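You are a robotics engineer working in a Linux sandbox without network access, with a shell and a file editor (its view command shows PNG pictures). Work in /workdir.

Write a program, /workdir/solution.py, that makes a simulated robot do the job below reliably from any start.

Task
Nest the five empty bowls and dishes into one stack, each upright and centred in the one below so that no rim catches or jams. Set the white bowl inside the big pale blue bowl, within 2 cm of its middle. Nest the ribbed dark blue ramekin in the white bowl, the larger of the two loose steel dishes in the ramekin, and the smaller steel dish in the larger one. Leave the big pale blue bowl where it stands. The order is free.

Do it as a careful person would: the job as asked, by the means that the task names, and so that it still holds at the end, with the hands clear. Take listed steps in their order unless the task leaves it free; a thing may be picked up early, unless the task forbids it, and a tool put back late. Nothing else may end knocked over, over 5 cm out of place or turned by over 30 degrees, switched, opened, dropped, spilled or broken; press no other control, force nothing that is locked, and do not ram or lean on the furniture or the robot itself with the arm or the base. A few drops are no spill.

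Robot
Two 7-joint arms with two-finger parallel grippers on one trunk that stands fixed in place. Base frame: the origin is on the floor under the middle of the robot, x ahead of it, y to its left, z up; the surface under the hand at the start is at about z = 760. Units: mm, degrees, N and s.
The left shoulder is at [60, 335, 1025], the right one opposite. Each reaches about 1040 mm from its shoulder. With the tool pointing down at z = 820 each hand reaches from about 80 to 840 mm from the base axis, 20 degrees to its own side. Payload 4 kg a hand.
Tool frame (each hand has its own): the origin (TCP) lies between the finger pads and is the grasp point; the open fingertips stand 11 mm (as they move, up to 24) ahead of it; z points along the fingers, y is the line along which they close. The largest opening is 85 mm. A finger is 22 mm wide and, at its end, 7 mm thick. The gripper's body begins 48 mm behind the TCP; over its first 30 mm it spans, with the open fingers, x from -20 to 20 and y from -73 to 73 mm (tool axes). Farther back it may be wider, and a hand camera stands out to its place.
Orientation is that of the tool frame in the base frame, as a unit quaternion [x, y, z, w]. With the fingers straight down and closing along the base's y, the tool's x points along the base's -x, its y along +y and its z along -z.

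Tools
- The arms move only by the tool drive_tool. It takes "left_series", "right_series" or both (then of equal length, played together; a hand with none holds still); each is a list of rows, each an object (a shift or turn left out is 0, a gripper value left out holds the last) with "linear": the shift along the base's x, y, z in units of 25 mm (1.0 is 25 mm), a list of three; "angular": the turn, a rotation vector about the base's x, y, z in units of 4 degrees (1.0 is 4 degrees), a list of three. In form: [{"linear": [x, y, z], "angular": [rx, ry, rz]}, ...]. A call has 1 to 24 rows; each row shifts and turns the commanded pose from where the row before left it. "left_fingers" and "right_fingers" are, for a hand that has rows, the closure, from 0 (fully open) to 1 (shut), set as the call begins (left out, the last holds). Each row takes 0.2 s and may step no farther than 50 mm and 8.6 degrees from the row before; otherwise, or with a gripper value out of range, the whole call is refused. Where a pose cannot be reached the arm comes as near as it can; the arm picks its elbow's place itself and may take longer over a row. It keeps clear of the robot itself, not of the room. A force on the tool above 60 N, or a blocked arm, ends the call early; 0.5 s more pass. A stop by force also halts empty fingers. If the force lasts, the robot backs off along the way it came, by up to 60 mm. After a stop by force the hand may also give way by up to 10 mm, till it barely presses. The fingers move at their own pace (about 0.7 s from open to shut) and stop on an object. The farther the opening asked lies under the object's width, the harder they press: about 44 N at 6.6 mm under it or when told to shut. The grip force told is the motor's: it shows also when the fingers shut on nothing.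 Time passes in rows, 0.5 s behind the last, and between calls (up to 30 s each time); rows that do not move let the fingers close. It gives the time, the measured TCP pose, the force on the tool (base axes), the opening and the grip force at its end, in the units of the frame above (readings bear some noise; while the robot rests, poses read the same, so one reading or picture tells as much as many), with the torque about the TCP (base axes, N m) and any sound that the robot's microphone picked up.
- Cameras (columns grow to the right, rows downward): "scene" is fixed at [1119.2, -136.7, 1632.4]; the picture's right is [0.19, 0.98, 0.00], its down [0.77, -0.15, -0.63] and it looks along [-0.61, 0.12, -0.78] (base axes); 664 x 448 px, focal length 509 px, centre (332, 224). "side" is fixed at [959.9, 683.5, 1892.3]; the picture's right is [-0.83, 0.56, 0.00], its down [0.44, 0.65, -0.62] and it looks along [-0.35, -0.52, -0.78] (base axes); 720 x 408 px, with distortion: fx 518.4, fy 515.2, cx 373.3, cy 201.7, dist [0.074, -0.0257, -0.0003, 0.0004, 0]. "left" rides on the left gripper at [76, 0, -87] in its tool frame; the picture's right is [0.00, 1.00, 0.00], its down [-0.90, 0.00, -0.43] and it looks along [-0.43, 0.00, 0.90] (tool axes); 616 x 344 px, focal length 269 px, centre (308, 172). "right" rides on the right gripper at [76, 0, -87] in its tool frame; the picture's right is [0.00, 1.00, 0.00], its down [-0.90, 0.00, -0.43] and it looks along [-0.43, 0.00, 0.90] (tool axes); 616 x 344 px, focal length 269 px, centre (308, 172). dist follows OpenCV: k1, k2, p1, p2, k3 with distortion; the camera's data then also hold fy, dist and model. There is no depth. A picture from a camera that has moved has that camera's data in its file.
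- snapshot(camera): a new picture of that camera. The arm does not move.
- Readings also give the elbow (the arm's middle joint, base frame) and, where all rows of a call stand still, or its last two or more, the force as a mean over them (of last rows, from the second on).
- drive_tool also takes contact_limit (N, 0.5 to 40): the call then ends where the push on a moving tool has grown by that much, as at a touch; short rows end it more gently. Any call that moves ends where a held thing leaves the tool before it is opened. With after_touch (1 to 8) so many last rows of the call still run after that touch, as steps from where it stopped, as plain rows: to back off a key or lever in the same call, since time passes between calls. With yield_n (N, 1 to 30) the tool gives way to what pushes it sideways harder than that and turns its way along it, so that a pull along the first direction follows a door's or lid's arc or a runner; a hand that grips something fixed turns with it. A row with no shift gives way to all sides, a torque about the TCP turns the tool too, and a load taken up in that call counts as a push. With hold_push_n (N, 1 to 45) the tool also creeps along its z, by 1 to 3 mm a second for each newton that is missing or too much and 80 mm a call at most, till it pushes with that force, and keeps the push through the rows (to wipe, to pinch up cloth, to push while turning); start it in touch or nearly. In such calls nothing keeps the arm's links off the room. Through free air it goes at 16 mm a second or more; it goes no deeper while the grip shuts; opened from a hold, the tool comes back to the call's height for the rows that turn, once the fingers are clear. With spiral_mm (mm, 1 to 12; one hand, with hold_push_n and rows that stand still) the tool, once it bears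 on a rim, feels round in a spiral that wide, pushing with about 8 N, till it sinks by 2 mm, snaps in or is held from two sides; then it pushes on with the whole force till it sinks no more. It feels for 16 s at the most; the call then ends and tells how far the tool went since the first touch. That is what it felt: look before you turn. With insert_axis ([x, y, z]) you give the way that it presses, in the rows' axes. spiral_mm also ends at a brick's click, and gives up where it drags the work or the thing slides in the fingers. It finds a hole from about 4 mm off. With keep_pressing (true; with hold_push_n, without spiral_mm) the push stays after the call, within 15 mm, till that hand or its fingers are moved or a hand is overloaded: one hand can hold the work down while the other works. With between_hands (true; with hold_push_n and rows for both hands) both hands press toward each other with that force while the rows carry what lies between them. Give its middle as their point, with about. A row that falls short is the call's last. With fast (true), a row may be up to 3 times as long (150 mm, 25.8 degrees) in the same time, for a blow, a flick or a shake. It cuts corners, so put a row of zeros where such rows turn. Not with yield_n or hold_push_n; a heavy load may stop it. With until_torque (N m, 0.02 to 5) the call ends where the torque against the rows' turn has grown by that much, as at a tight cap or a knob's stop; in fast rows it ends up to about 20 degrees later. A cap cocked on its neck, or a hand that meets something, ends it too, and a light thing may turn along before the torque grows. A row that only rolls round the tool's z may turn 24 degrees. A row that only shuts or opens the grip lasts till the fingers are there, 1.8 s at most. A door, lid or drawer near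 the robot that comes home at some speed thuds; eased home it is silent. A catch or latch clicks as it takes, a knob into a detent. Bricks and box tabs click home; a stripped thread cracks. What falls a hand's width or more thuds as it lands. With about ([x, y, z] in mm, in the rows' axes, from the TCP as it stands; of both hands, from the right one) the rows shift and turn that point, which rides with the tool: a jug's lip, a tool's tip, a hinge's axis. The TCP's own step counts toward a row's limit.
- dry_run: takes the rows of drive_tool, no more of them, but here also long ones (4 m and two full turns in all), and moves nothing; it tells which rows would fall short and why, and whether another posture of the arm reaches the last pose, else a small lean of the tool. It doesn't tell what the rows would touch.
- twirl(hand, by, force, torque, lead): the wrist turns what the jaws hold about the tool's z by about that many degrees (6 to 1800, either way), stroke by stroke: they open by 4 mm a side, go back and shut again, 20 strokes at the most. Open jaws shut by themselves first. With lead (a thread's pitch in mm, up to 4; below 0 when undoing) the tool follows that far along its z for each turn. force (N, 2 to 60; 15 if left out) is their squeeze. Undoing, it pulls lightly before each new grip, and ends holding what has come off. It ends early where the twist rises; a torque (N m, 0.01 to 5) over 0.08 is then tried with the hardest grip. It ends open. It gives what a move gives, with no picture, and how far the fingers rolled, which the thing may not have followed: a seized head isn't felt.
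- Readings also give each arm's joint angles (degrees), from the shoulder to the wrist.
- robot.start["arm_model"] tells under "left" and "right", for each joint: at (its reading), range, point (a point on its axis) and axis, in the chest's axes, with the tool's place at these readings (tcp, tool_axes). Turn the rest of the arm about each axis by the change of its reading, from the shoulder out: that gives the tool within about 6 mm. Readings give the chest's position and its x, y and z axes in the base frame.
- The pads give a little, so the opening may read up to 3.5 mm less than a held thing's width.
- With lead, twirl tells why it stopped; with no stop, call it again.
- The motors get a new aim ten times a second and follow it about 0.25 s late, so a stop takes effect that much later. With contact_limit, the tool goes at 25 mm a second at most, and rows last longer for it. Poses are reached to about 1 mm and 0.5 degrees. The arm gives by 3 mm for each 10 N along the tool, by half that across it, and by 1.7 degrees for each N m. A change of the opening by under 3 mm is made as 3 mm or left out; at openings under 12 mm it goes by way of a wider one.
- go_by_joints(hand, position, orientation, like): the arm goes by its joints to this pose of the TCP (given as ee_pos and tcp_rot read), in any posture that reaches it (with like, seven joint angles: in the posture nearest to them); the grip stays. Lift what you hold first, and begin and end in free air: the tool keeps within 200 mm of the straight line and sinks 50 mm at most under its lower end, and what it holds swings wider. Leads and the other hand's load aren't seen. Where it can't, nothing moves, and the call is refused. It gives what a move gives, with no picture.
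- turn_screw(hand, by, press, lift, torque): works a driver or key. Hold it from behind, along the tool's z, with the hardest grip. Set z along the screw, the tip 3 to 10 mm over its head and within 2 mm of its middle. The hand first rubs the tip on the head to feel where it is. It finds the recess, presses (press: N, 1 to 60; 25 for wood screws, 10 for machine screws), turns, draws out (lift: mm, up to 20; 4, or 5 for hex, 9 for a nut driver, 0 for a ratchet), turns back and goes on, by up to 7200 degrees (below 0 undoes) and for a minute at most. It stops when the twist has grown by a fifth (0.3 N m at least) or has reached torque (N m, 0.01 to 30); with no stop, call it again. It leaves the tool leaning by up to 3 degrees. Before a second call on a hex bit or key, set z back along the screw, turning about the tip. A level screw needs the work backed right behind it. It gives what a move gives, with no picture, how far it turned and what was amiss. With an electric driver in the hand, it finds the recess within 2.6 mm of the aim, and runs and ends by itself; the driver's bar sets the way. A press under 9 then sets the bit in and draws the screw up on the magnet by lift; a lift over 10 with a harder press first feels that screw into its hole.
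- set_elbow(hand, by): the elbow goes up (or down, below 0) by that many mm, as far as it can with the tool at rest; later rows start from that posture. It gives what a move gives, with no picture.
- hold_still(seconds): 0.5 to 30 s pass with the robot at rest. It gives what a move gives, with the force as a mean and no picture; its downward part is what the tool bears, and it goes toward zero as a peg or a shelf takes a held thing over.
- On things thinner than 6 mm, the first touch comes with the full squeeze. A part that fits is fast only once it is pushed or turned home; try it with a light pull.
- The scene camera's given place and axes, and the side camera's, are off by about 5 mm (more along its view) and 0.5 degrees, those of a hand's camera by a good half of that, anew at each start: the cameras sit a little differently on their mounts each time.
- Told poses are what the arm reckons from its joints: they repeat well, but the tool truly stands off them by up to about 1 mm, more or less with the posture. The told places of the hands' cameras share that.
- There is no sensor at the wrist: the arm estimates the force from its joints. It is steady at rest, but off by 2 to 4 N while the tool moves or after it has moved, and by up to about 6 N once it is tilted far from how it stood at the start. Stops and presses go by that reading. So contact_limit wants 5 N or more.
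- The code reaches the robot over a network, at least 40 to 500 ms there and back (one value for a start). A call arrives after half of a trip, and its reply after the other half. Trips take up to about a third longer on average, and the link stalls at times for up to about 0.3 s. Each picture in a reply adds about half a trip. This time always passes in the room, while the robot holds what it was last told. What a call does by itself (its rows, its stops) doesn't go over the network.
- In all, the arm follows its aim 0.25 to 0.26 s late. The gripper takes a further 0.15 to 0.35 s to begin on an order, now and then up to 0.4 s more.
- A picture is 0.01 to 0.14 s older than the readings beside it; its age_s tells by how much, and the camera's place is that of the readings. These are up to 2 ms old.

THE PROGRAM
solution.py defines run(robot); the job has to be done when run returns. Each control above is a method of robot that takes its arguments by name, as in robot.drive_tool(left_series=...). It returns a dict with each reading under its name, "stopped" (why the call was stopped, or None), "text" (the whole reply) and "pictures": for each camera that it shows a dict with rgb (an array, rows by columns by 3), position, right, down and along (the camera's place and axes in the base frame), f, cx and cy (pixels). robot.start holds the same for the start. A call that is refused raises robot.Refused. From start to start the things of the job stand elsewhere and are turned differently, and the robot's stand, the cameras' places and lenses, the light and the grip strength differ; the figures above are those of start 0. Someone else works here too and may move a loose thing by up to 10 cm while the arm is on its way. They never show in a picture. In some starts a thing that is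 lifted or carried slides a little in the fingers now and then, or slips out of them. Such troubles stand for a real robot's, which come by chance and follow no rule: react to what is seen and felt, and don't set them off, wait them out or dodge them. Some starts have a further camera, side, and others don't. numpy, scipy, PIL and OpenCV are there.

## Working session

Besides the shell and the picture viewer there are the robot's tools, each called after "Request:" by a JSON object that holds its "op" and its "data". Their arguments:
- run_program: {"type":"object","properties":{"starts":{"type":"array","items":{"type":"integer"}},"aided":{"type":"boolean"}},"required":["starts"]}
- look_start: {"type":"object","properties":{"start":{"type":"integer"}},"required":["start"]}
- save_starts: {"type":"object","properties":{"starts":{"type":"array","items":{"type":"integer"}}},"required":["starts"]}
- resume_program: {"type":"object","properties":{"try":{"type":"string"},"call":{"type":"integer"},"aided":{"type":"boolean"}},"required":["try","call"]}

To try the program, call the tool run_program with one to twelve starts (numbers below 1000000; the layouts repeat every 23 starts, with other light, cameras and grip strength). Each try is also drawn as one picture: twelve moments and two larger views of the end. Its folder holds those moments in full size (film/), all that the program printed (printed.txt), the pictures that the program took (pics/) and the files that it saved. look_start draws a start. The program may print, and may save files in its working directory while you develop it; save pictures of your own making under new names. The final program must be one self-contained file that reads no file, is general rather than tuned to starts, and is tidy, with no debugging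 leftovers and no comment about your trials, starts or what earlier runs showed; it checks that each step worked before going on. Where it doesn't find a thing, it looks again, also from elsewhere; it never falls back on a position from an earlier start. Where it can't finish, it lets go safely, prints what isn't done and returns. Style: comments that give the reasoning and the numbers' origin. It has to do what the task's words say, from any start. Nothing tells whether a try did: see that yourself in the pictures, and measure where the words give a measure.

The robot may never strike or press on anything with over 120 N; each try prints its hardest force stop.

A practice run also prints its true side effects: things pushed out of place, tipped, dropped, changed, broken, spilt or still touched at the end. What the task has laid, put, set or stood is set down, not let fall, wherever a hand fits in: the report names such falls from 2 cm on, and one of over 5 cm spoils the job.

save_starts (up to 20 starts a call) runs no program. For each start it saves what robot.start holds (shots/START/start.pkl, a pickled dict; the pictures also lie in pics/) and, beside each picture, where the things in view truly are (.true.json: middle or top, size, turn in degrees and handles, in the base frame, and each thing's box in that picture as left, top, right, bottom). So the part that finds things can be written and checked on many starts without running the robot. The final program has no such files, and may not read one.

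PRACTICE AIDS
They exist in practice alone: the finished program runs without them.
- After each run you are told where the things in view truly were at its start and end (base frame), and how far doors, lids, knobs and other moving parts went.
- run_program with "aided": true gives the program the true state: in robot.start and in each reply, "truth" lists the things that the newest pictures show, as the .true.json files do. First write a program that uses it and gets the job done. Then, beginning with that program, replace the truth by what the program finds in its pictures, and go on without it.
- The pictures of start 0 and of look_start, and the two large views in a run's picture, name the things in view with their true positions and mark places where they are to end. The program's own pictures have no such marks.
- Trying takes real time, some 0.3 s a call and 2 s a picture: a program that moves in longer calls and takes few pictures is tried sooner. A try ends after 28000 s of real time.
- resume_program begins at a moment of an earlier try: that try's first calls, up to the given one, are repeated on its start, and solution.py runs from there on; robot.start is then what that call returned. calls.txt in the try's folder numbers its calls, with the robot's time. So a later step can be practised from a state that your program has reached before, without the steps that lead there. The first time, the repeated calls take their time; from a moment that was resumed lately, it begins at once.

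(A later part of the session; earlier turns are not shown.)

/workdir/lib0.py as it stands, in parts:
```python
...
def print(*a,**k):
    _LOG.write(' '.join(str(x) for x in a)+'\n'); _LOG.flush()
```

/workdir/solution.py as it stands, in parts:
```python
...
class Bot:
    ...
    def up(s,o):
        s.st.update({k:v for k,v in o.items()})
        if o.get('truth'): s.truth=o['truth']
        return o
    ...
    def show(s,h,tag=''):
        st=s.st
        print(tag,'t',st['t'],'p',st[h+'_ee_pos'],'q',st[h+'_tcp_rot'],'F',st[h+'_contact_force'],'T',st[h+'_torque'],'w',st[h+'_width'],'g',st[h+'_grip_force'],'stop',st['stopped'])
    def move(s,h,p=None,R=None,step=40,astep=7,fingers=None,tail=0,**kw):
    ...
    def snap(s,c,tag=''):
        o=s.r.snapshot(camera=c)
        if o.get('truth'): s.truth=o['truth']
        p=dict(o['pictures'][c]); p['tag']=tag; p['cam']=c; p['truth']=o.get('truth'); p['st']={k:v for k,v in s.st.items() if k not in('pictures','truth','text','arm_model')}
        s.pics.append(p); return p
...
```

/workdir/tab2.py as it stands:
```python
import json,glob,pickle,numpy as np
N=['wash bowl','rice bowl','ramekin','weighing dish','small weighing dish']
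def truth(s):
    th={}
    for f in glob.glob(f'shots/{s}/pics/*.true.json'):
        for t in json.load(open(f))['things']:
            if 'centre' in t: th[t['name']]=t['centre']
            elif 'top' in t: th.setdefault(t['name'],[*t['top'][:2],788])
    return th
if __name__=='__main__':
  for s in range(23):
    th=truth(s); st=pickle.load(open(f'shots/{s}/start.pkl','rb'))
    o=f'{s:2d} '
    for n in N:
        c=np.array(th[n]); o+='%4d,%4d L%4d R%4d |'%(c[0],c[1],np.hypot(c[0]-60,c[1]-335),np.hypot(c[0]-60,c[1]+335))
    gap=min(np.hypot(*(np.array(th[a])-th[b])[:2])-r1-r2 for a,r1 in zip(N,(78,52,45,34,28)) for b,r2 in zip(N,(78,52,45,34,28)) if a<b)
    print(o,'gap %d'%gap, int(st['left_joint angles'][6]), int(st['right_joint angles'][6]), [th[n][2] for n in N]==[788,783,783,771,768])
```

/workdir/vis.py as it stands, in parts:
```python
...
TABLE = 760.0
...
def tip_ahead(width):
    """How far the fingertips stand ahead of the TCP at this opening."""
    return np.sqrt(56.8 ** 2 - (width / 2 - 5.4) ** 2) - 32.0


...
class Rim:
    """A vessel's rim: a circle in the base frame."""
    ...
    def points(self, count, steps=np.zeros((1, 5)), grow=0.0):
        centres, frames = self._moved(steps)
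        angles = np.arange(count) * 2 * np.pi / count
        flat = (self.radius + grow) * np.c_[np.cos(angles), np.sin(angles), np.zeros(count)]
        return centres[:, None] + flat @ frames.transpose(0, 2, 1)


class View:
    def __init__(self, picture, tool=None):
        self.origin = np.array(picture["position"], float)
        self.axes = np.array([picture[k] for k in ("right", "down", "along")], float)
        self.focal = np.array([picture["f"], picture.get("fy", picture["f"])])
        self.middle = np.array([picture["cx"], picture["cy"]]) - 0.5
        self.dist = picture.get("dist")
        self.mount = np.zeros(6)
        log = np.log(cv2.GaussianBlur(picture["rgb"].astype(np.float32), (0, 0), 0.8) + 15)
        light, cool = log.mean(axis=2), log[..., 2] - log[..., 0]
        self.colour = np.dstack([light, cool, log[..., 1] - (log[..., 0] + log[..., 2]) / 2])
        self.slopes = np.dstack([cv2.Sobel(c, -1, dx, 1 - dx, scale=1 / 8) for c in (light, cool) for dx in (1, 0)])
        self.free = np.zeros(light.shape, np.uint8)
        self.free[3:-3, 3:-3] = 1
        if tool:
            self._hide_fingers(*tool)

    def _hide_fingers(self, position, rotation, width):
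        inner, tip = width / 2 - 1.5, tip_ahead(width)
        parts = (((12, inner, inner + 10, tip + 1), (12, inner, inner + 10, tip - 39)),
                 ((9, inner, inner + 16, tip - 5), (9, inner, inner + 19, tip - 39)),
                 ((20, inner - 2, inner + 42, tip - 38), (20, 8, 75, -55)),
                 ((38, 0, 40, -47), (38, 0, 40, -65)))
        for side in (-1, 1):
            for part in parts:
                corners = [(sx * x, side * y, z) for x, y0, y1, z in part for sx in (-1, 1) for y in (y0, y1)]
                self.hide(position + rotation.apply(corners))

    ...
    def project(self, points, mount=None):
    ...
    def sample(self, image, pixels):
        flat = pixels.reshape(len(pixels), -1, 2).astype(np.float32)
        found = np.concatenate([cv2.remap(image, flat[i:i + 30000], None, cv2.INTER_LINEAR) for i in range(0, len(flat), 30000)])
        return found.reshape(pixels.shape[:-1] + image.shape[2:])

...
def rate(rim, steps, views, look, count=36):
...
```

View /workdir/v/a.png

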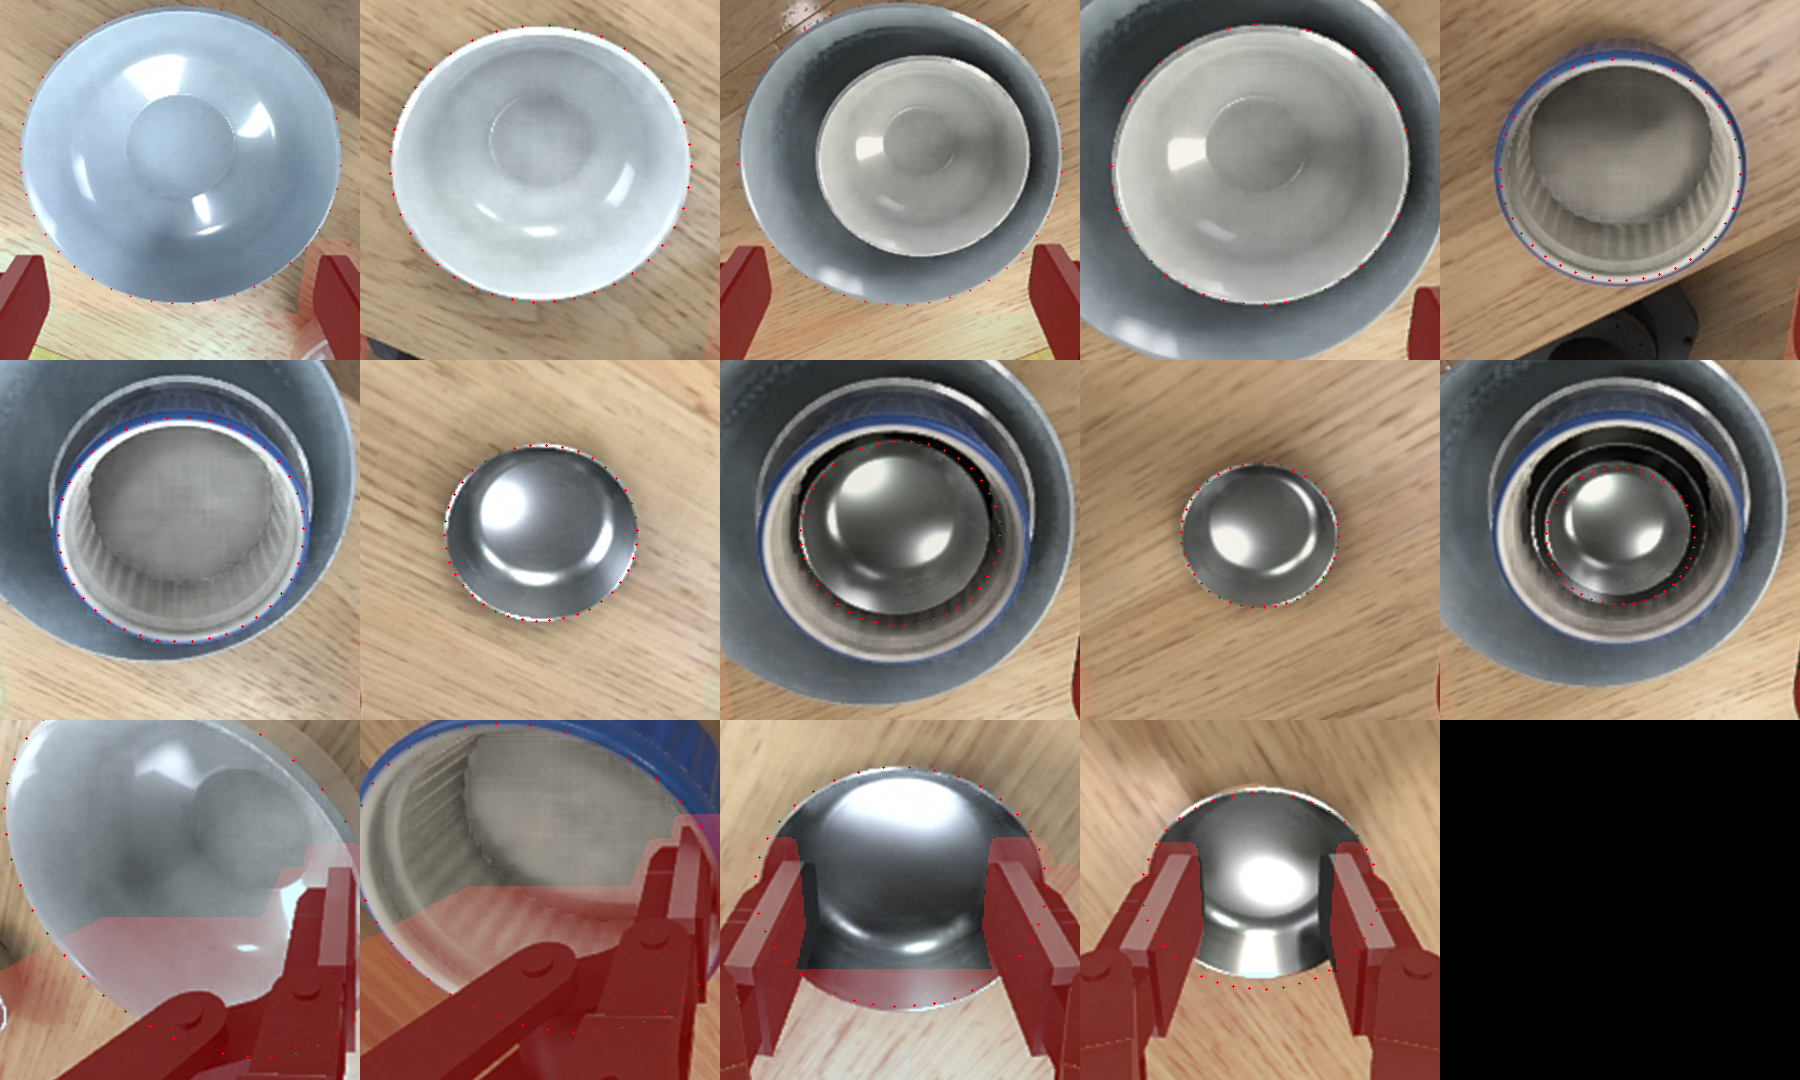

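```bash
cd /workdir; python3 - <<'E'
s=open('vis.py').read()
s=s.replace("""                 ((9, inner, inner + 16, tip - 5), (9, inner, inner + 19, tip - 39)),
                 ((20, inner - 2, inner + 42, tip - 38), (20, 8, 75, -55)),
                 ((38, 0, 40, -47), (38, 0, 40, -65)))""","""                 ((8, inner, inner + 15, tip - 6), (8, inner, inner + 18, tip - 39)),
                 ((19, inner, inner + 16, tip - 41), (19, 6, 28, -62)),
                 ((13, inner + 12, inner + 36, tip - 46), (13, 50, 70, -75)))""")
s=s.replace("inner, tip = width / 2 - 1.5, tip_ahead(width)","inner, tip = width / 2 - 1, tip_ahead(width)")
s+='''

def bright_in_dark(light, cool):
    return -light / 0.07


def any_tint(light, cool):
    return np.abs(cool) / 0.04 + np.minimum(np.abs(light) / 0.15, 0.7)


@dataclass(frozen=True)
class Vessel:
    name: str
    radius: float
    height: float
    seat: float
    alone: object
    nested: object


BIG = Vessel("big pale blue bowl", 77.0, 56.0, 0.0, on_wood, on_wood)
WHITE = Vessel("white bowl", 51.5, 46.0, 7.0, on_wood, white_on_blue)
RAMEKIN = Vessel("ramekin", 42.3, 46.0, 26.0, white_to_blue, white_to_blue)
LARGE = Vessel("larger steel dish", 33.6, 21.0, 7.3, on_wood, bright_in_dark)
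SMALL = Vessel("smaller steel dish", 27.5, 17.0, 4.2, on_wood, bright_in_dark)
STACK = (BIG, WHITE, RAMEKIN, LARGE, SMALL)


def standing(vessel, xy):
    return Rim([xy[0], xy[1], TABLE + vessel.height], vessel.radius)


def likely_places(vessel, views, low, high, pitch=3.0, blur=9.0):
    xs, ys = np.arange(low[0], high[0], pitch), np.arange(low[1], high[1], pitch)
    grid = np.stack(np.meshgrid(xs, ys, indexing="ij"), axis=-1).reshape(-1, 2)
    steps = np.c_[grid, np.zeros((len(grid), 3))]
    rim = standing(vessel, (0, 0))
    total, seen = np.zeros((2, len(xs), len(ys)))
    spread = np.ones((2 * int(blur / pitch) + 1,) * 2, np.uint8)
    for view in views:
        inside = view.project(rim.points(8, steps, -0.45 * rim.radius))
        outside = view.project(rim.points(8, steps, 14))
        shown = (view.sample(view.free, inside) > 0).mean(axis=1) > 0.7
        cooler = np.median(view.sample(view.colour, inside)[..., 1], axis=1) - np.percentile(view.sample(view.colour, outside)[..., 1], 40, axis=1)
        tint = np.clip(cooler / 0.15, 0, 1) * shown
        score = np.zeros(len(grid))
        tried = tint > 0.2
        if tried.any():
            score[tried] = rate(rim, steps[tried], [view], vessel.alone) * tint[tried]
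        total += cv2.dilate(score.reshape(total.shape), spread) + 0.1 * score.reshape(total.shape)
        seen += cv2.dilate(shown.reshape(total.shape).astype(np.uint8), spread)
    mean = total / (seen + 0.5)
    places = []
    for _ in range(6):
        best = mean.argmax()
        places.append((mean.flat[best], grid[best]))
        mean[(np.linalg.norm(grid - grid[best], axis=1) < 50).reshape(mean.shape)] = 0
    return places
'''
open('vis.py','w').write(s)
E
cat > t2.py <<'E'
import pickle,sys,time
from vis import *
from tab2 import truth,N
for s in map(int,sys.argv[2:]):
    st=pickle.load(open(f'shots/{s}/start.pkl','rb')); th=truth(s); t=time.time()
    V=[View(p,(np.array(st[c+'_ee_pos']),Rotation.from_quat(st[c+'_tcp_rot']),85) if c in('left','right') else None) for c,p in st['pictures'].items() if c!=sys.argv[1]]
    o=f'{s:2d} '
    for v,n in zip(STACK,N):
        pl=likely_places(v,V,(350,-680),(1050,680),4.0)
        d=[np.linalg.norm(p-th[n][:2]) for _,p in pl]; k=int(np.argmin(d))
        j=0 if k else 1
        who=[m[:4] for m in N if np.linalg.norm(pl[j][1]-th[m][:2])<60]
        o+='| %d %2.0f %.2f (%.2f %s) '%(k,d[k],pl[k][0],pl[j][0],who[0] if who else '%d,%d'%tuple(pl[j][1]))
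    print(o,round(time.time()-t,1))
E
python3 t2.py side $(seq 0 2 39) > o1 & python3 t2.py side $(seq 1 2 39) > o2; wait; sort -n o1 o2
```

```text
 0 | 0  3 0.91 (0.31 rame) | 0  3 0.84 (0.58 rame) | 0  4 0.45 (0.10 770,652) | 0  2 0.70 (0.65 810,-412) | 0  5 0.90 (0.72 818,-416)  4.2
 1 | 0  1 0.84 (0.40 606,-360) | 0  6 0.83 (0.59 rame) | 0 11 0.37 (0.18 962,-644) | 0  3 0.82 (0.77 rame) | 0  8 0.89 (0.79 rame)  5.1
 2 | 0  2 0.93 (0.34 rice) | 0  3 0.90 (0.67 rame) | 0  5 0.39 (0.14 770,648) | 0  4 0.85 (0.68 826,-412) | 0  2 0.93 (0.69 weig)  4.4
 3 | 0 18 0.68 (0.36 830,-16) | 0 13 0.85 (0.68 rame) | 0  6 0.42 (0.16 786,644) | 0 13 0.83 (0.65 rame) | 0  9 0.89 (0.64 weig)  4.2
 4 | 0  5 0.84 (0.35 rame) | 0  2 0.85 (0.64 rame) | 0  4 0.40 (0.15 598,-52) | 0  3 0.85 (0.69 874,-460) | 0  8 0.86 (0.71 weig)  5.5
 5 | 0 11 0.86 (0.31 rice) | 0 10 0.87 (0.60 rame) | 0 12 0.36 (0.13 862,-520) | 0  6 0.91 (0.72 1018,40) | 0 15 0.81 (0.71 rame)  5.1
 6 | 0  3 0.91 (0.33 rice) | 0  3 0.82 (0.56 rame) | 0  4 0.36 (0.23 830,612) | 0  8 0.84 (0.54 846,-44) | 0  4 0.86 (0.66 weig)  5.0
 7 | 0  8 0.85 (0.39 rame) | 0  2 0.87 (0.64 rame) | 0  4 0.30 (0.11 894,-544) | 0  3 0.84 (0.71 rame) | 0  4 0.86 (0.73 weig)  4.1
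 8 | 0 10 0.89 (0.36 rame) | 0 15 0.78 (0.60 rame) | 0 11 0.38 (0.18 766,632) | 0 29 0.72 (0.61 smal) | 0  9 0.90 (0.68 weig)  5.0
 9 | 0  5 0.88 (0.30 rice) | 0 10 0.91 (0.62 rame) | 0  7 0.44 (0.14 890,-596) | 0  5 0.86 (0.65 882,-576) | 0  0 0.84 (0.66 weig)  5.2
10 | 0  2 0.91 (0.35 smal) | 0  0 0.88 (0.61 850,-4) | 0  4 0.41 (0.18 922,-676) | 0  7 0.71 (0.69 826,-488) | 0  3 0.90 (0.75 778,-412)  5.5
11 | 0  5 0.93 (0.37 rice) | 0  5 0.88 (0.76 rame) | 0  4 0.44 (0.18 818,600) | 0  3 0.89 (0.60 906,-52) | 0  1 0.92 (0.71 weig)  4.2
12 | 0  9 0.73 (0.31 rice) | 0 11 0.72 (0.54 rame) | 0  9 0.31 (0.17 wash) | 0  3 0.91 (0.60 846,0) | 0  4 0.91 (0.72 822,-360)  4.4
13 | 0  3 0.70 (0.39 rame) | 0  8 0.80 (0.64 866,8) | 0  3 0.43 (0.13 rame) | 0  2 0.84 (0.70 878,-452) | 0  1 0.92 (0.65 882,-468)  4.5
14 | 0  4 0.86 (0.28 810,12) | 0  8 0.83 (0.65 rame) | 0 10 0.35 (0.10 rame) | 0  6 0.89 (0.66 794,-4) | 0  9 0.84 (0.65 weig)  4.8
15 | 0  7 0.71 (0.33 rame) | 0  5 0.70 (0.58 rame) | 0  2 0.35 (0.13 906,-384) | 0  4 0.89 (0.58 smal) | 0  4 0.86 (0.69 882,-412)  4.4
16 | 0  7 0.84 (0.38 798,-488) | 0 10 0.67 (0.56 rame) | 0  8 0.42 (0.17 778,492) | 0 19 0.59 (0.56 862,-104) | 0  4 0.86 (0.69 weig)  5.2
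17 | 0  6 0.79 (0.33 rice) | 0  1 0.89 (0.64 814,8) | 0  6 0.42 (0.10 786,12) | 0  6 0.83 (0.70 814,-448) | 0  8 0.86 (0.65 822,-464)  4.1
18 | 0  3 0.91 (0.34 rice) | 0  2 0.88 (0.63 rame) | 0  4 0.43 (0.11 858,616) | 0  7 0.85 (0.60 smal) | 0  3 0.93 (0.70 774,-416)  4.7
19 | 0  6 0.86 (0.34 rice) | 0  6 0.87 (0.58 rame) | 0  7 0.44 (0.15 562,-32) | 0  1 0.81 (0.61 rame) | 0  4 0.65 (0.63 weig)  5.9
20 | 0  4 0.92 (0.37 rame) | 0  4 0.91 (0.64 rame) | 0  6 0.33 (0.16 766,652) | 0  4 0.89 (0.72 rame) | 0  7 0.91 (0.69 822,-412)  6.3
21 | 0  2 0.77 (0.34 906,4) | 1  7 0.75 (0.76 rame) | 0  6 0.37 (0.12 1022,648) | 0  3 0.72 (0.62 882,-376) | 0  6 0.87 (0.70 weig)  4.5
22 | 0  9 0.71 (0.39 rame) | 0  2 0.70 (0.58 rame) | 0  6 0.29 (0.17 810,664) | 0  8 0.62 (0.57 842,4) | 0  1 0.91 (0.58 rame)  5.0
23 | 0  3 0.92 (0.34 rice) | 0  3 0.91 (0.66 rame) | 0  2 0.33 (0.26 818,604) | 0  2 0.89 (0.65 826,-420) | 0  1 0.92 (0.76 weig)  5.7
24 | 0 10 0.72 (0.34 rice) | 0  3 0.90 (0.54 rame) | 0  8 0.31 (0.12 778,668) | 0  5 0.71 (0.68 870,-504) | 0  7 0.89 (0.73 874,-504)  4.8
25 | 0  2 0.93 (0.34 rame) | 0  3 0.81 (0.61 rame) | 0  2 0.39 (0.22 818,608) | 0  4 0.85 (0.67 834,-416) | 0  6 0.90 (0.67 weig)  5.6
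26 | 0  8 0.64 (0.43 rame) | 0  4 0.86 (0.61 rame) | 0  2 0.37 (0.20 882,-472) | 0  6 0.84 (0.67 882,-468) | 0  3 0.90 (0.65 822,-372)  6.4
27 | 0  4 0.83 (0.33 rame) | 0  2 0.83 (0.61 rame) | 0  1 0.38 (0.13 566,-52) | 0  5 0.81 (0.60 846,4) | 0  3 0.82 (0.65 weig)  5.8
28 | 0  7 0.86 (0.36 850,-48) | 0  5 0.89 (0.66 rame) | 0  4 0.38 (0.23 810,608) | 0 12 0.72 (0.68 862,-500) | 0  4 0.92 (0.68 weig)  5.5
29 | 0  3 0.85 (0.33 858,-48) | 0  3 0.85 (0.66 rame) | 0  2 0.35 (0.19 818,592) | 0  2 0.89 (0.57 846,-48) | 0  4 0.86 (0.73 weig)  5.3
30 | 0  4 0.83 (0.40 rame) | 0  5 0.89 (0.61 rame) | 0  2 0.36 (0.13 rame) | 0  3 0.83 (0.73 rame) | 0  2 0.90 (0.75 weig)  5.8
31 | 0  4 0.90 (0.35 834,-376) | 0  4 0.85 (0.61 842,-4) | 0  5 0.32 (0.15 790,-368) | 1  4 0.69 (0.69 830,-496) | 0  6 0.92 (0.69 834,-504)  4.8
32 | 0  1 0.86 (0.39 rame) | 0  5 0.89 (0.67 rame) | 0  4 0.37 (0.16 914,-564) | 0  5 0.90 (0.73 rame) | 0  0 0.86 (0.73 rame)  5.6
33 | 0  2 0.92 (0.35 1006,16) | 0  0 0.90 (0.59 rame) | 0  4 0.31 (0.24 770,620) | 0  2 0.86 (0.62 790,-44) | 0  3 0.93 (0.72 weig)  4.8
34 | 0  3 0.92 (0.39 rame) | 0  9 0.87 (0.72 rame) | 0  2 0.41 (0.19 766,652) | 0  5 0.87 (0.69 rame) | 0  4 0.92 (0.72 830,-428)  7.1
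35 | 0  7 0.83 (0.36 846,-12) | 0  5 0.71 (0.58 rame) | 0 12 0.27 (0.13 rame) | 0  6 0.89 (0.71 1014,92) | 0  5 0.89 (0.70 826,-356)  4.9
36 | 0 12 0.71 (0.38 606,-372) | 0  3 0.86 (0.61 rame) | 0  9 0.33 (0.16 rame) | 0  6 0.82 (0.70 878,-432) | 0  3 0.90 (0.70 826,-356)  5.8
37 | 0  2 0.92 (0.32 rice) | 0  1 0.82 (0.53 rame) | 0  3 0.33 (0.20 774,640) | 0  3 0.91 (0.59 974,88) | 0  1 0.91 (0.66 weig)  5.3
38 | 0  8 0.73 (0.31 rice) | 0  5 0.67 (0.64 rame) | 0  2 0.37 (0.21 862,576) | 0  4 0.89 (0.62 862,-412) | 0  2 0.85 (0.71 weig)  5.0
39 | 0  5 0.92 (0.36 rame) | 0  3 0.90 (0.60 rame) | 0  1 0.37 (0.14 718,604) | 0 10 0.70 (0.69 838,-552) | 0  4 0.92 (0.76 778,-460)  6.1
```

```bash
cd /workdir; cat > main.py <<'E'
"""Nest five bowls and dishes into one stack, from the biggest up.

Every vessel is known by its rim, a circle of known size that is fitted to the
edges in the pictures. The two china pieces are pinched at the wall. No finger
fits between a steel dish and what it goes into, so the dishes are held from
within by spread fingertips, which lets them be set right down.

Units: mm, degrees, N; places are in the base frame.
"""
from dataclasses import dataclass, field, replace
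from typing import Callable, NamedTuple

import cv2
import numpy as np
from scipy.spatial.transform import Rotation

TABLE = 760.0  # height of the work surface, from the task
UP = np.array([0.0, 0.0, 1.0])
DOWN = Rotation.from_quat([0, 1, 0, 0])  # fingers straight down


class Setback(Exception):
    """A step didn't work; the text says what was seen or felt."""


def unit(v):
    return v / np.linalg.norm(v, axis=-1, keepdims=True)


def turn(axis, degrees):
    return Rotation.from_euler(axis, degrees, degrees=True)


def apart(a, b):
    """Level distance between two places."""
    return np.linalg.norm(np.asarray(a)[..., :2] - np.asarray(b)[..., :2], axis=-1)


def tip_ahead(width):
    """How far the fingertips stand ahead of the TCP. They swing on 57 mm links:
    11 mm when open, 24 mm when shut."""
    return np.sqrt(56.8 ** 2 - (width / 2 - 5.4) ** 2) - 32.0


class Pose(NamedTuple):
    position: np.ndarray
    rotation: Rotation

    def raised(self, by):
        return Pose(self.position + by * UP, self.rotation)

    def drawn_back(self, by):
        return Pose(self.position - self.rotation.apply([0, 0, by]), self.rotation)

    def place_of(self, points):
        """Base-frame places of points given in the tool frame."""
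        return self.position + self.rotation.apply(points)


# ---------------------------------------------------------------- the vessels
# What a rim looks like. The arguments are the slopes, per pixel outward, of log
# brightness and of log(blue / red); ratios don't care about exposure or colour
# cast. The divisors are the slopes of a faint but clear edge, so 1 means "edge".

def on_wood(light, cool):
    """Grey, white or blue inside, warmer wood outside; brightness goes either way."""
    return -cool / 0.04 + np.minimum(np.abs(light) / 0.15, 0.7)


def white_to_blue(light, cool):
    """The ramekin's white lining meets its blue glaze on top of the rim."""
    return np.minimum(cool / 0.03, 0.5 - light / 0.04)


def white_on_blue(light, cool):
    return -light / 0.05 + cool / 0.06


def bright_in_dark(light, cool):
    """A nested steel dish is ringed by a shaded gap."""
    return -light / 0.07


def any_edge(light, cool):
    return np.hypot(light / 0.06, cool / 0.04)


@dataclass(frozen=True)
class Vessel:
    name: str
    radius: float  # of the edge that is seen, measured in close pictures
    height: float
    seat: float  # how high its foot stands over that of the vessel below, by touch
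    alone: Callable  # how its rim looks on the table,
    nested: Callable  # on top of the stack,
    held: Callable  # and in the hand, against any background
    off_centre: float = 0.0  # the most that still counts as centred
    wall: tuple = None  # china: radius of the wall's middle at the rim, its flare, pinch depth
    spread: float = None  # steel: opening at which the fingertips meet the wall from within


BIG = Vessel("big pale blue bowl", 77.0, 56.0, 0.0, on_wood, on_wood, any_edge)
WHITE = Vessel("white bowl", 51.5, 46.0, 7.0, on_wood, white_on_blue, any_edge, 10.0, wall=(50.0, 17.0, 16.0))
RAMEKIN = Vessel("ramekin", 42.3, 46.0, 26.0, white_to_blue, white_to_blue, white_to_blue, 7.0,
                 wall=(41.5, 4.0, 18.0))
LARGE = Vessel("larger steel dish", 33.6, 21.0, 7.3, on_wood, bright_in_dark, any_edge, 7.0, spread=44.0)
SMALL = Vessel("smaller steel dish", 27.5, 17.0, 4.2, on_wood, bright_in_dark, any_edge, 6.0, spread=32.0)
STACK = (BIG, WHITE, RAMEKIN, LARGE, SMALL)


@dataclass
class Rim:
    """A circle in space. A step is [shift x, y, z, tilt about x, y] in its own frame."""
    centre: np.ndarray
    radius: float
    frame: np.ndarray = field(default_factory=lambda: np.eye(3))
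    support: float = 0.0  # the share of it, where in view, that lies on an edge

    @property
    def axis(self):
        return self.frame[:, 2]

    @property
    def tilt(self):
        return np.degrees(np.arccos(min(self.axis[2], 1.0)))

    def _stepped(self, steps):
        tilts = Rotation.from_rotvec(np.c_[steps[:, 3:5], np.zeros(len(steps))], degrees=True)
        return self.centre + steps[:, :3] @ self.frame.T, self.frame @ tilts.as_matrix()

    def moved(self, step):
        centres, frames = self._stepped(np.array([step], float))
        return replace(self, centre=centres[0], frame=frames[0])

    def spun(self, degrees):
        return replace(self, frame=self.frame @ turn("z", degrees).as_matrix())

    def points(self, count, steps=np.zeros((1, 5)), grow=0.0):
        """Points round the circle, one set for each step."""
        centres, frames = self._stepped(steps)
        angles = np.arange(count) * 2 * np.pi / count
        flat = (self.radius + grow) * np.c_[np.cos(angles), np.sin(angles), np.zeros(count)]
        return centres[:, None] + flat @ frames.transpose(0, 2, 1)


def standing(vessel, place):
    """The rim of a vessel that stands on the table."""
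    return Rim(np.array([place[0], place[1], TABLE + vessel.height]), vessel.radius)


def nested_in(vessel, below):
    """The rim of a vessel that sits level and centred in the rim below."""
    level = STACK.index(vessel)
    height = TABLE + sum(v.seat for v in STACK[:level + 1]) + vessel.height
    depth = max(below.centre[2] - height, 0.0)
    return Rim(np.r_[(below.centre - depth * below.axis)[:2], height], vessel.radius)


# --------------------------------------------------------------------- seeing

class View:
    """One picture, with its camera and its colour slopes."""

    def __init__(self, picture, mount=np.zeros(6)):
        self.origin = np.array(picture["position"], float)
        self.axes = np.array([picture[k] for k in ("right", "down", "along")], float)
        self.focal = np.array([picture["f"], picture.get("fy", picture["f"])])
        self.middle = np.array([picture["cx"], picture["cy"]]) - 0.5  # pixel centres lie at halves
        self.dist = picture.get("dist")
        self.mount = mount  # how far the camera is off its told place and axes
        # The blur and the floor of 15 keep the grain of dark parts from making edges.
        log = np.log(cv2.GaussianBlur(picture["rgb"].astype(np.float32), (0, 0), 0.8) + 15)
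        light, cool = log.mean(axis=2), log[..., 2] - log[..., 0]
        self.colour = np.dstack([light, cool, log[..., 1] - light])
        self.slopes = np.dstack([cv2.Sobel(c, -1, dx, 1 - dx, scale=1 / 8)
                                 for c in (light, cool) for dx in (1, 0)])
        self.free = np.zeros(light.shape, np.uint8)
        self.free[3:-3, 3:-3] = 1

    def hide(self, points):
        """Leave out the part of the picture that a body with these corners covers."""
        hull = cv2.convexHull(self.project(np.reshape(points, (-1, 3))).astype(np.int32))
        cv2.fillConvexPoly(self.free, hull, 0)
        cv2.polylines(self.free, [hull], True, 0, 5)

    def hide_fingers(self, tool, width):
        # Pad, its back, inner and outer link; each end is (half width, y from, y to, z).
        y, tip = width / 2 - 1, tip_ahead(width)
        parts = (((12, y, y + 10, tip + 1), (12, y, y + 10, tip - 39)),
                 ((8, y, y + 15, tip - 6), (8, y, y + 18, tip - 39)),
                 ((19, y, y + 16, tip - 41), (19, 6, 28, -62)),
                 ((13, y + 12, y + 36, tip - 46), (13, 50, 70, -75)))
        for side in (-1, 1):
            for part in parts:
                self.hide(tool.place_of([(sign * x, side * y, z) for x, *ys, z in part
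                                         for sign in (-1, 1) for y in ys]))

    def project(self, points, mount=None):
        mount = self.mount if mount is None else mount
        twist = Rotation.from_rotvec(mount[3:], degrees=True).as_matrix()
        local = ((points - self.origin) @ self.axes.T - mount[:3]) @ twist
        xy = np.clip(local[..., :2] / np.maximum(local[..., 2:], 1.0), -9, 9)
        if self.dist is not None:
            k1, k2, p1, p2, k3 = self.dist
            r2 = np.minimum((xy * xy).sum(-1, keepdims=True), 1.0)  # the model ends at the corners
            skew = p2 * xy[..., :1] + p1 * xy[..., 1:]
            xy = xy * (1 + r2 * (k1 + r2 * (k2 + r2 * k3)) + 2 * skew) + r2 * [p2, p1]
        return xy * self.focal + self.middle

    @staticmethod
    def sample(image, pixels):
        rows = pixels.astype(np.float32)
        return np.concatenate([cv2.remap(image, rows[i:i + 30000], None, cv2.INTER_LINEAR)  # remap's row limit
                               for i in range(0, len(rows), 30000)])

    def outline(self, points):
        """Pixels of closed curves, and the way out of the curve at each."""
        pixels = self.project(points)
        along = np.roll(pixels, -1, axis=-2) - np.roll(pixels, 1, axis=-2)
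        across = unit(np.stack([along[..., 1], -along[..., 0]], axis=-1) + 1e-9)
        outward = (across * (pixels - pixels.mean(axis=-2, keepdims=True))).sum(axis=(-1, -2), keepdims=True)
        return pixels, across * np.sign(outward)

    def edge(self, pixels, outward, look):
        """How much like the rim each pixel looks, and whether it is in view. A slope
        along the curve counts against it: that is print, grain or clutter."""
        light_x, light_y, cool_x, cool_y = np.moveaxis(self.sample(self.slopes, pixels), -1, 0)
        x, y = outward[..., 0], outward[..., 1]
        strength = look(light_x * x + light_y * y, cool_x * x + cool_y * y)
        crosswise = np.hypot((light_x * y - light_y * x) / 0.1, (cool_x * y - cool_y * x) / 0.04)
        free = self.sample(self.free, pixels) > 0
        return np.maximum(strength - crosswise, 0) * free, free


LEAST_SEEN = 0.4  # a rim that shows less than this share of itself is marked down
RIGID = 1e-3  # the slack of a measure that isn't to be fitted


def rate(rim, steps, views, look, count=32):
    """Score from 0 to 1 of the rim at each of these steps."""
    scores = []
    for first in range(0, len(steps), 10000):
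        points = rim.points(count, steps[first:first + 10000])
        edges = [view.edge(*view.outline(points), look) for view in views]
        total = sum(np.tanh(strength).sum(-1) for strength, _ in edges)
        seen = sum(free.sum(-1) for _, free in edges)
        scores.append(total / np.maximum(seen, LEAST_SEEN * count * len(views)))
    return np.concatenate(scores)


def refine(rim, views, look, slack, mount_slack=(RIGID,) * 6, start=np.zeros(5)):
    """Pull the rim onto the nearest edges by least squares, in a window that shrinks
    from 3 pixels to 1. slack is how far each part of a step, or of the camera's
    mount, is expected to be off. Gives the rim and the change of the mount."""
    count, offsets = 90, np.arange(-8, 8.1, 0.5)
    prior = np.maximum(np.r_[slack, mount_slack], RIGID)
    x = np.r_[start, np.zeros(6)]

    def pixels_at(view, x):
        return view.project(rim.points(count, x[None, :5])[0], view.mount + x[5:])

    for window in np.geomspace(3.0, 0.9, 7):
        rows, gaps, hits, seen = [np.diag(1 / prior)], [-x / prior], 0.0, 0
        for view in views:
            pixels = pixels_at(view, x)
            outward = view.outline(rim.points(count, x[None, :5])[0])[1][:, None]
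            strength, free = view.edge(pixels[:, None] + offsets[:, None] * outward, outward, look)
            free = free[:, np.abs(offsets) <= 2].all(axis=1)
            before, here, after = strength[:, :-2], strength[:, 1:-1], strength[:, 2:]
            bend = np.maximum(2 * here - before - after, 1e-6)
            where = offsets[1:-1] + 0.25 * np.clip((after - before) / bend, -1, 1)  # top of a parabola
            peak = (here > before) & (here >= after) & free[:, None]
            vote = peak * np.tanh(here) ** 2 * np.exp(-0.5 * (where / window) ** 2)
            weight, gap = vote.max(axis=1), where[np.arange(count), vote.argmax(axis=1)]
            slope = np.stack([((pixels_at(view, x + nudge) - pixels) * outward[:, 0]).sum(-1) / 0.1
                              for nudge in 0.1 * np.eye(11)], axis=1)
            trust = np.sqrt(weight) / 2.0  # neighbours err alike, so each counts as 2 pixels of noise
            rows.append(slope * trust[:, None])
            gaps.append(gap * trust)
            hits, seen = hits + weight.sum(), seen + free.sum()
        x += np.linalg.lstsq(np.vstack(rows), np.concatenate(gaps), rcond=None)[0]
    return replace(rim.moved(x[:5]), support=hits / max(seen, LEAST_SEEN * count * len(views))), x[5:]


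def find(rim, views, look, scope, slack=None):
    """The best fitting rim within scope (a step, either way) of this one."""
    scope = np.array(scope, float)
    basin = np.array([1.5, 1.5, 4.0, 6.0, 6.0])  # a guess this near already meets the edges
    random = np.random.default_rng(0)
    count = int(np.clip(3 * np.prod(np.maximum(scope / basin, 1)), 600, 200000))
    steps = random.uniform(-1, 1, (count, 5)) * scope
    for keep, share in ((max(count // 400, 12), 1.0), (8, 0.4)):
        best = steps[np.argsort(-rate(rim, steps, views, look))[:keep]]
        jitter = random.uniform(-1, 1, (40, *best.shape)) * np.minimum(basin, scope) * share
        steps = np.vstack([best, (best + jitter).reshape(-1, 5)])
    best = steps[rate(rim, steps, views, look).argmax()]
    return refine(rim, views, look, scope if slack is None else slack, start=best)[0]


def likely_places(vessel, views):
    """Places within reach where the vessel may stand, the likeliest first, from far views."""
    pitch = 4.0  # two pixels of the fixed cameras
    xs, ys = np.arange(350, 1080, pitch), np.arange(-720, 720, pitch)
    grid = np.stack(np.meshgrid(xs, ys, indexing="ij"), axis=-1).reshape(-1, 2)
    steps = np.c_[grid, np.zeros((len(grid), 3))]
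    rim = standing(vessel, (0, 0))
    inner, outer = rim.points(8, steps, -0.45 * rim.radius), rim.points(8, steps, 14)
    total, seen = np.zeros((2, len(xs), len(ys)))
    leeway = np.ones((5, 5), np.uint8)  # the cameras disagree by some 8 mm
    for view in views:
        inside = view.project(inner)
        shown = (view.sample(view.free, inside) > 0).mean(axis=1) > 0.7
        cooler = (np.median(view.sample(view.colour, inside)[..., 1], axis=1)
                  - np.percentile(view.sample(view.colour, view.project(outer))[..., 1], 40, axis=1))
        score = np.clip(cooler / 0.15, 0, 1) * shown  # all five are less red than wood within
        tried = score > 0.2
        score[~tried] = 0
        if tried.any():
            score[tried] *= rate(rim, steps[tried], [view], vessel.alone)
        score = score.reshape(total.shape)
        total += cv2.dilate(score, leeway) + 0.1 * score
        seen += cv2.dilate(shown.reshape(total.shape).astype(np.uint8), leeway)
    mean = (total / (seen + 0.5)).ravel()
    places = []
    for _ in range(6):
        places.append(grid[mean.argmax()])
        mean[apart(grid, places[-1]) < 50] = -1
    return places


def clutter(views, spots, radius):
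    """For each spot, how far the colours round it stray from those of the bare table."""
    discs = np.hstack([Rim(TABLE * UP, r).points(16, np.c_[spots, np.zeros((len(spots), 3))])
                       for r in np.linspace(8, radius, 5)])
    total, seen = np.zeros((2, len(spots)))
    for view in views:
        pixels = view.project(discs)
        shown = (view.sample(view.free, pixels) > 0).all(axis=1)
        if shown.any():
            tints = view.sample(view.colour, pixels)[..., 1:]
            stray = np.linalg.norm((tints - np.median(tints[shown], axis=(0, 1))) * [1, 2], axis=-1)
            total += np.percentile(stray, 95, axis=1) * shown
            seen += shown
    return np.where(seen > 0, total / np.maximum(seen, 1), 1.0)


# ------------------------------------------------------------------- the arms

class Arm:
    REACH = 724.0  # shoulder to wrist; the links make 735, and a straight arm is ill to steer
    WRIST = 309.5  # wrist to TCP, from the arm model
    CAMERA = np.array([76.0, 0.0, -87.0])

    def __init__(self, robot, side, readings):
        self.robot, self.side, self.readings = robot, side, readings
        self.shoulder = np.array([60.0, 335.0 if side == "left" else -335.0, 1025.0])
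        model = robot.start["arm_model"][side]
        self.roll_sign = -np.sign(np.dot(model["axis"][6], model["tool_axes"][2]))
        self.mount = None  # the camera's offset, once it has been measured

    def read(self, name):
        return self.readings[f"{self.side}_{name}"]

    @property
    def pose(self):
        return Pose(np.array(self.read("ee_pos"), float), Rotation.from_quat(self.read("tcp_rot")))

    def bearing(self, position):
        return np.degrees(np.arctan2(*(position - self.shoulder)[1::-1]))

    def stretch(self, pose):
        return np.linalg.norm(pose.drawn_back(self.WRIST).position - self.shoulder)

    def roll_and_lean(self, pose):
        """Split the tool's turn into its lean (a rotation vector) and its roll. At a
        roll of 0 or 360 the camera's side faces the shoulder, and there the last
        joint has its stop, so rolls are kept between and never taken the short way."""
        lean = Rotation.align_vectors([pose.rotation.apply([0, 0, 1])], [-UP])[0]
        x, y, _ = (lean.inv() * pose.rotation).apply([-1, 0, 0])
        return (np.degrees(np.arctan2(y, x)) - self.bearing(pose.position)) % 360, lean.as_rotvec()

    def posed(self, position, roll, lean=(0, 0, 0)):
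        return Pose(position, Rotation.from_rotvec(lean) * turn("z", roll + self.bearing(position)) * DOWN)

    @property
    def roll(self):
        """The roll now; near the stop, the last joint tells which side of it the hand is on."""
        by_joint = 180 + self.roll_sign * self.read("joint angles")[6]
        return by_joint + (self.roll_and_lean(self.pose)[0] - by_joint + 180) % 360 - 180

    def _drive(self, rows, width=None, **options):
        if width is not None:
            options[f"{self.side}_fingers"] = float(1 - width / 85)
        for first in range(0, len(rows), 24):
            try:
                reply = self.robot.drive_tool(**{f"{self.side}_series": rows[first:first + 24]}, **options)
            except self.robot.Refused as refusal:
                raise Setback(f"a move of the {self.side} arm was refused: {refusal}") from None
            self.readings.update(reply)
            if reply["stopped"]:
                raise Setback(reply["stopped"])

    def go(self, *goals, speed=200.0, width=None, **options):
        """Move through these poses, easing in and out. Raises if stopped or short."""
        start = self.pose
        keys = np.array([np.r_[start.position, self.roll, self.roll_and_lean(start)[1]]]
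                        + [np.r_[goal.position, np.hstack(self.roll_and_lean(goal))] for goal in goals])
        marks, last = [0.0], start
        for a, b, goal in zip(keys, keys[1:], goals):
            swing = abs(b[3] - a[3]) + abs(self.bearing(b[:3]) - self.bearing(a[:3]))
            swing = np.hypot(swing, np.degrees(np.linalg.norm(b[4:] - a[4:])))
            # Rows last 0.2 s and may turn 8.6 degrees.
            marks.append(marks[-1] + max(np.linalg.norm(b[:3] - a[:3]) / (0.2 * speed), swing / 7.5, 1e-3))
        paces = np.minimum(1.0, np.r_[0.4, np.ones(max(int(np.ceil(marks[-1] - 0.8)), 0)), 0.4])
        rows = []
        for mark in np.cumsum(paces) / paces.sum() * marks[-1]:
            key = np.array([np.interp(mark, marks, column) for column in keys.T])
            pose = self.posed(key[:3], key[3], key[4:])
            twist = (pose.rotation * last.rotation.inv()).as_rotvec(degrees=True)
            rows.append({"linear": ((pose.position - last.position) / 25).tolist(), "angular": (twist / 4).tolist()})
            last = pose
        self._drive(rows + [{"linear": [0, 0, 0]}], width, **options)
        miss = np.linalg.norm(self.pose.position - last.position)
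        if miss > 8:
            raise Setback(f"the {self.side} arm stopped {miss:.0f} mm short of its aim")

    def settle(self, goal):
        """Work off the millimetre by which a move misses."""
        for _ in range(3):
            if np.linalg.norm(self.pose.position - goal.position) > 0.5:
                self.go(goal)

    def step_down(self, by):
        """One short step; gives the upward force at rest after it."""
        self._drive([{"linear": [0, 0, -by / 25]}] + [{"linear": [0, 0, 0]}] * 2)
        return self.read("contact_force")[2]

    def set_fingers(self, width):
        self._drive([{"linear": [0, 0, 0]}] * 4, width)

    def rise(self, height):
        """Go up to this height, drawing the hand in if the arm is too short for it."""
        goal = self.pose.raised(max(height - self.pose.position[2], 0.0))
        inward = unit((self.shoulder - goal.position) * [1, 1, 0])
        self.go(Pose(goal.position + 1.2 * max(self.stretch(goal) - self.REACH - 4, 0) * inward, goal.rotation))

    def park(self):
        """Out to its own side, off the table and out of the other arm's way."""
        goal = self.posed(np.array([400.0, 1.5 * self.shoulder[1], 1020.0]), np.clip(self.roll, 70, 290))
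        if np.linalg.norm(self.pose.position - goal.position) > 20:
            self.go(goal)

    def view(self):
        view = View(self.robot.snapshot(camera=self.side)["pictures"][self.side],
                    np.zeros(6) if self.mount is None else self.mount)
        view.hide_fingers(self.pose, self.read("width"))
        return view

    def look(self, point, count, distance=195.0):
        """Pictures of a point from several sides. The camera stands 16 degrees off the
        vertical, which shows a bowl whole and above the fingers. Where that is out of
        reach, the hand leans about the point toward the shoulder."""
        offset = distance * np.array([np.sin(np.radians(16)), 0, -np.cos(np.radians(16))]) - self.CAMERA
        level = unit(np.cross(point - self.shoulder, UP))

        def viewpoint(roll):
            for lean in range(0, 61, 3):
                rotation = self.posed(point, roll, np.radians(lean) * level).rotation
                pose = Pose(point + rotation.apply(offset), rotation)
                if self.stretch(pose) <= self.REACH - 10:
                    break
            return pose

        rolls = {1: [np.clip(self.roll, 110, 250)], 2: [115, 245], 3: [70, 180, 290]}[count]
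        views = []
        for roll in rolls if self.roll < 180 else rolls[::-1]:
            self.go(viewpoint(roll))
            views.append(self.view())
        return views


# ------------------------------------------------------------------ the grips

@dataclass
class Grip:
    """How a vessel is held: the tool's pose in the frame of its rim, and the openings."""
    kind: str
    offset: np.ndarray
    rotation: Rotation
    ready: float  # opening on the way in
    holding: float
    loose: float  # opening to let go
    cost: float = 0.0

    def tool(self, rim):
        return Pose(rim.centre + rim.frame @ self.offset, Rotation.from_matrix(rim.frame) * self.rotation)

    def rim(self, tool, vessel):
        frame = (tool.rotation * self.rotation.inv()).as_matrix()
        return Rim(tool.position - frame @ self.offset, vessel.radius, frame)

    def as_seen(self, tool, rim):
        return replace(self, offset=rim.frame.T @ (tool.position - rim.centre),
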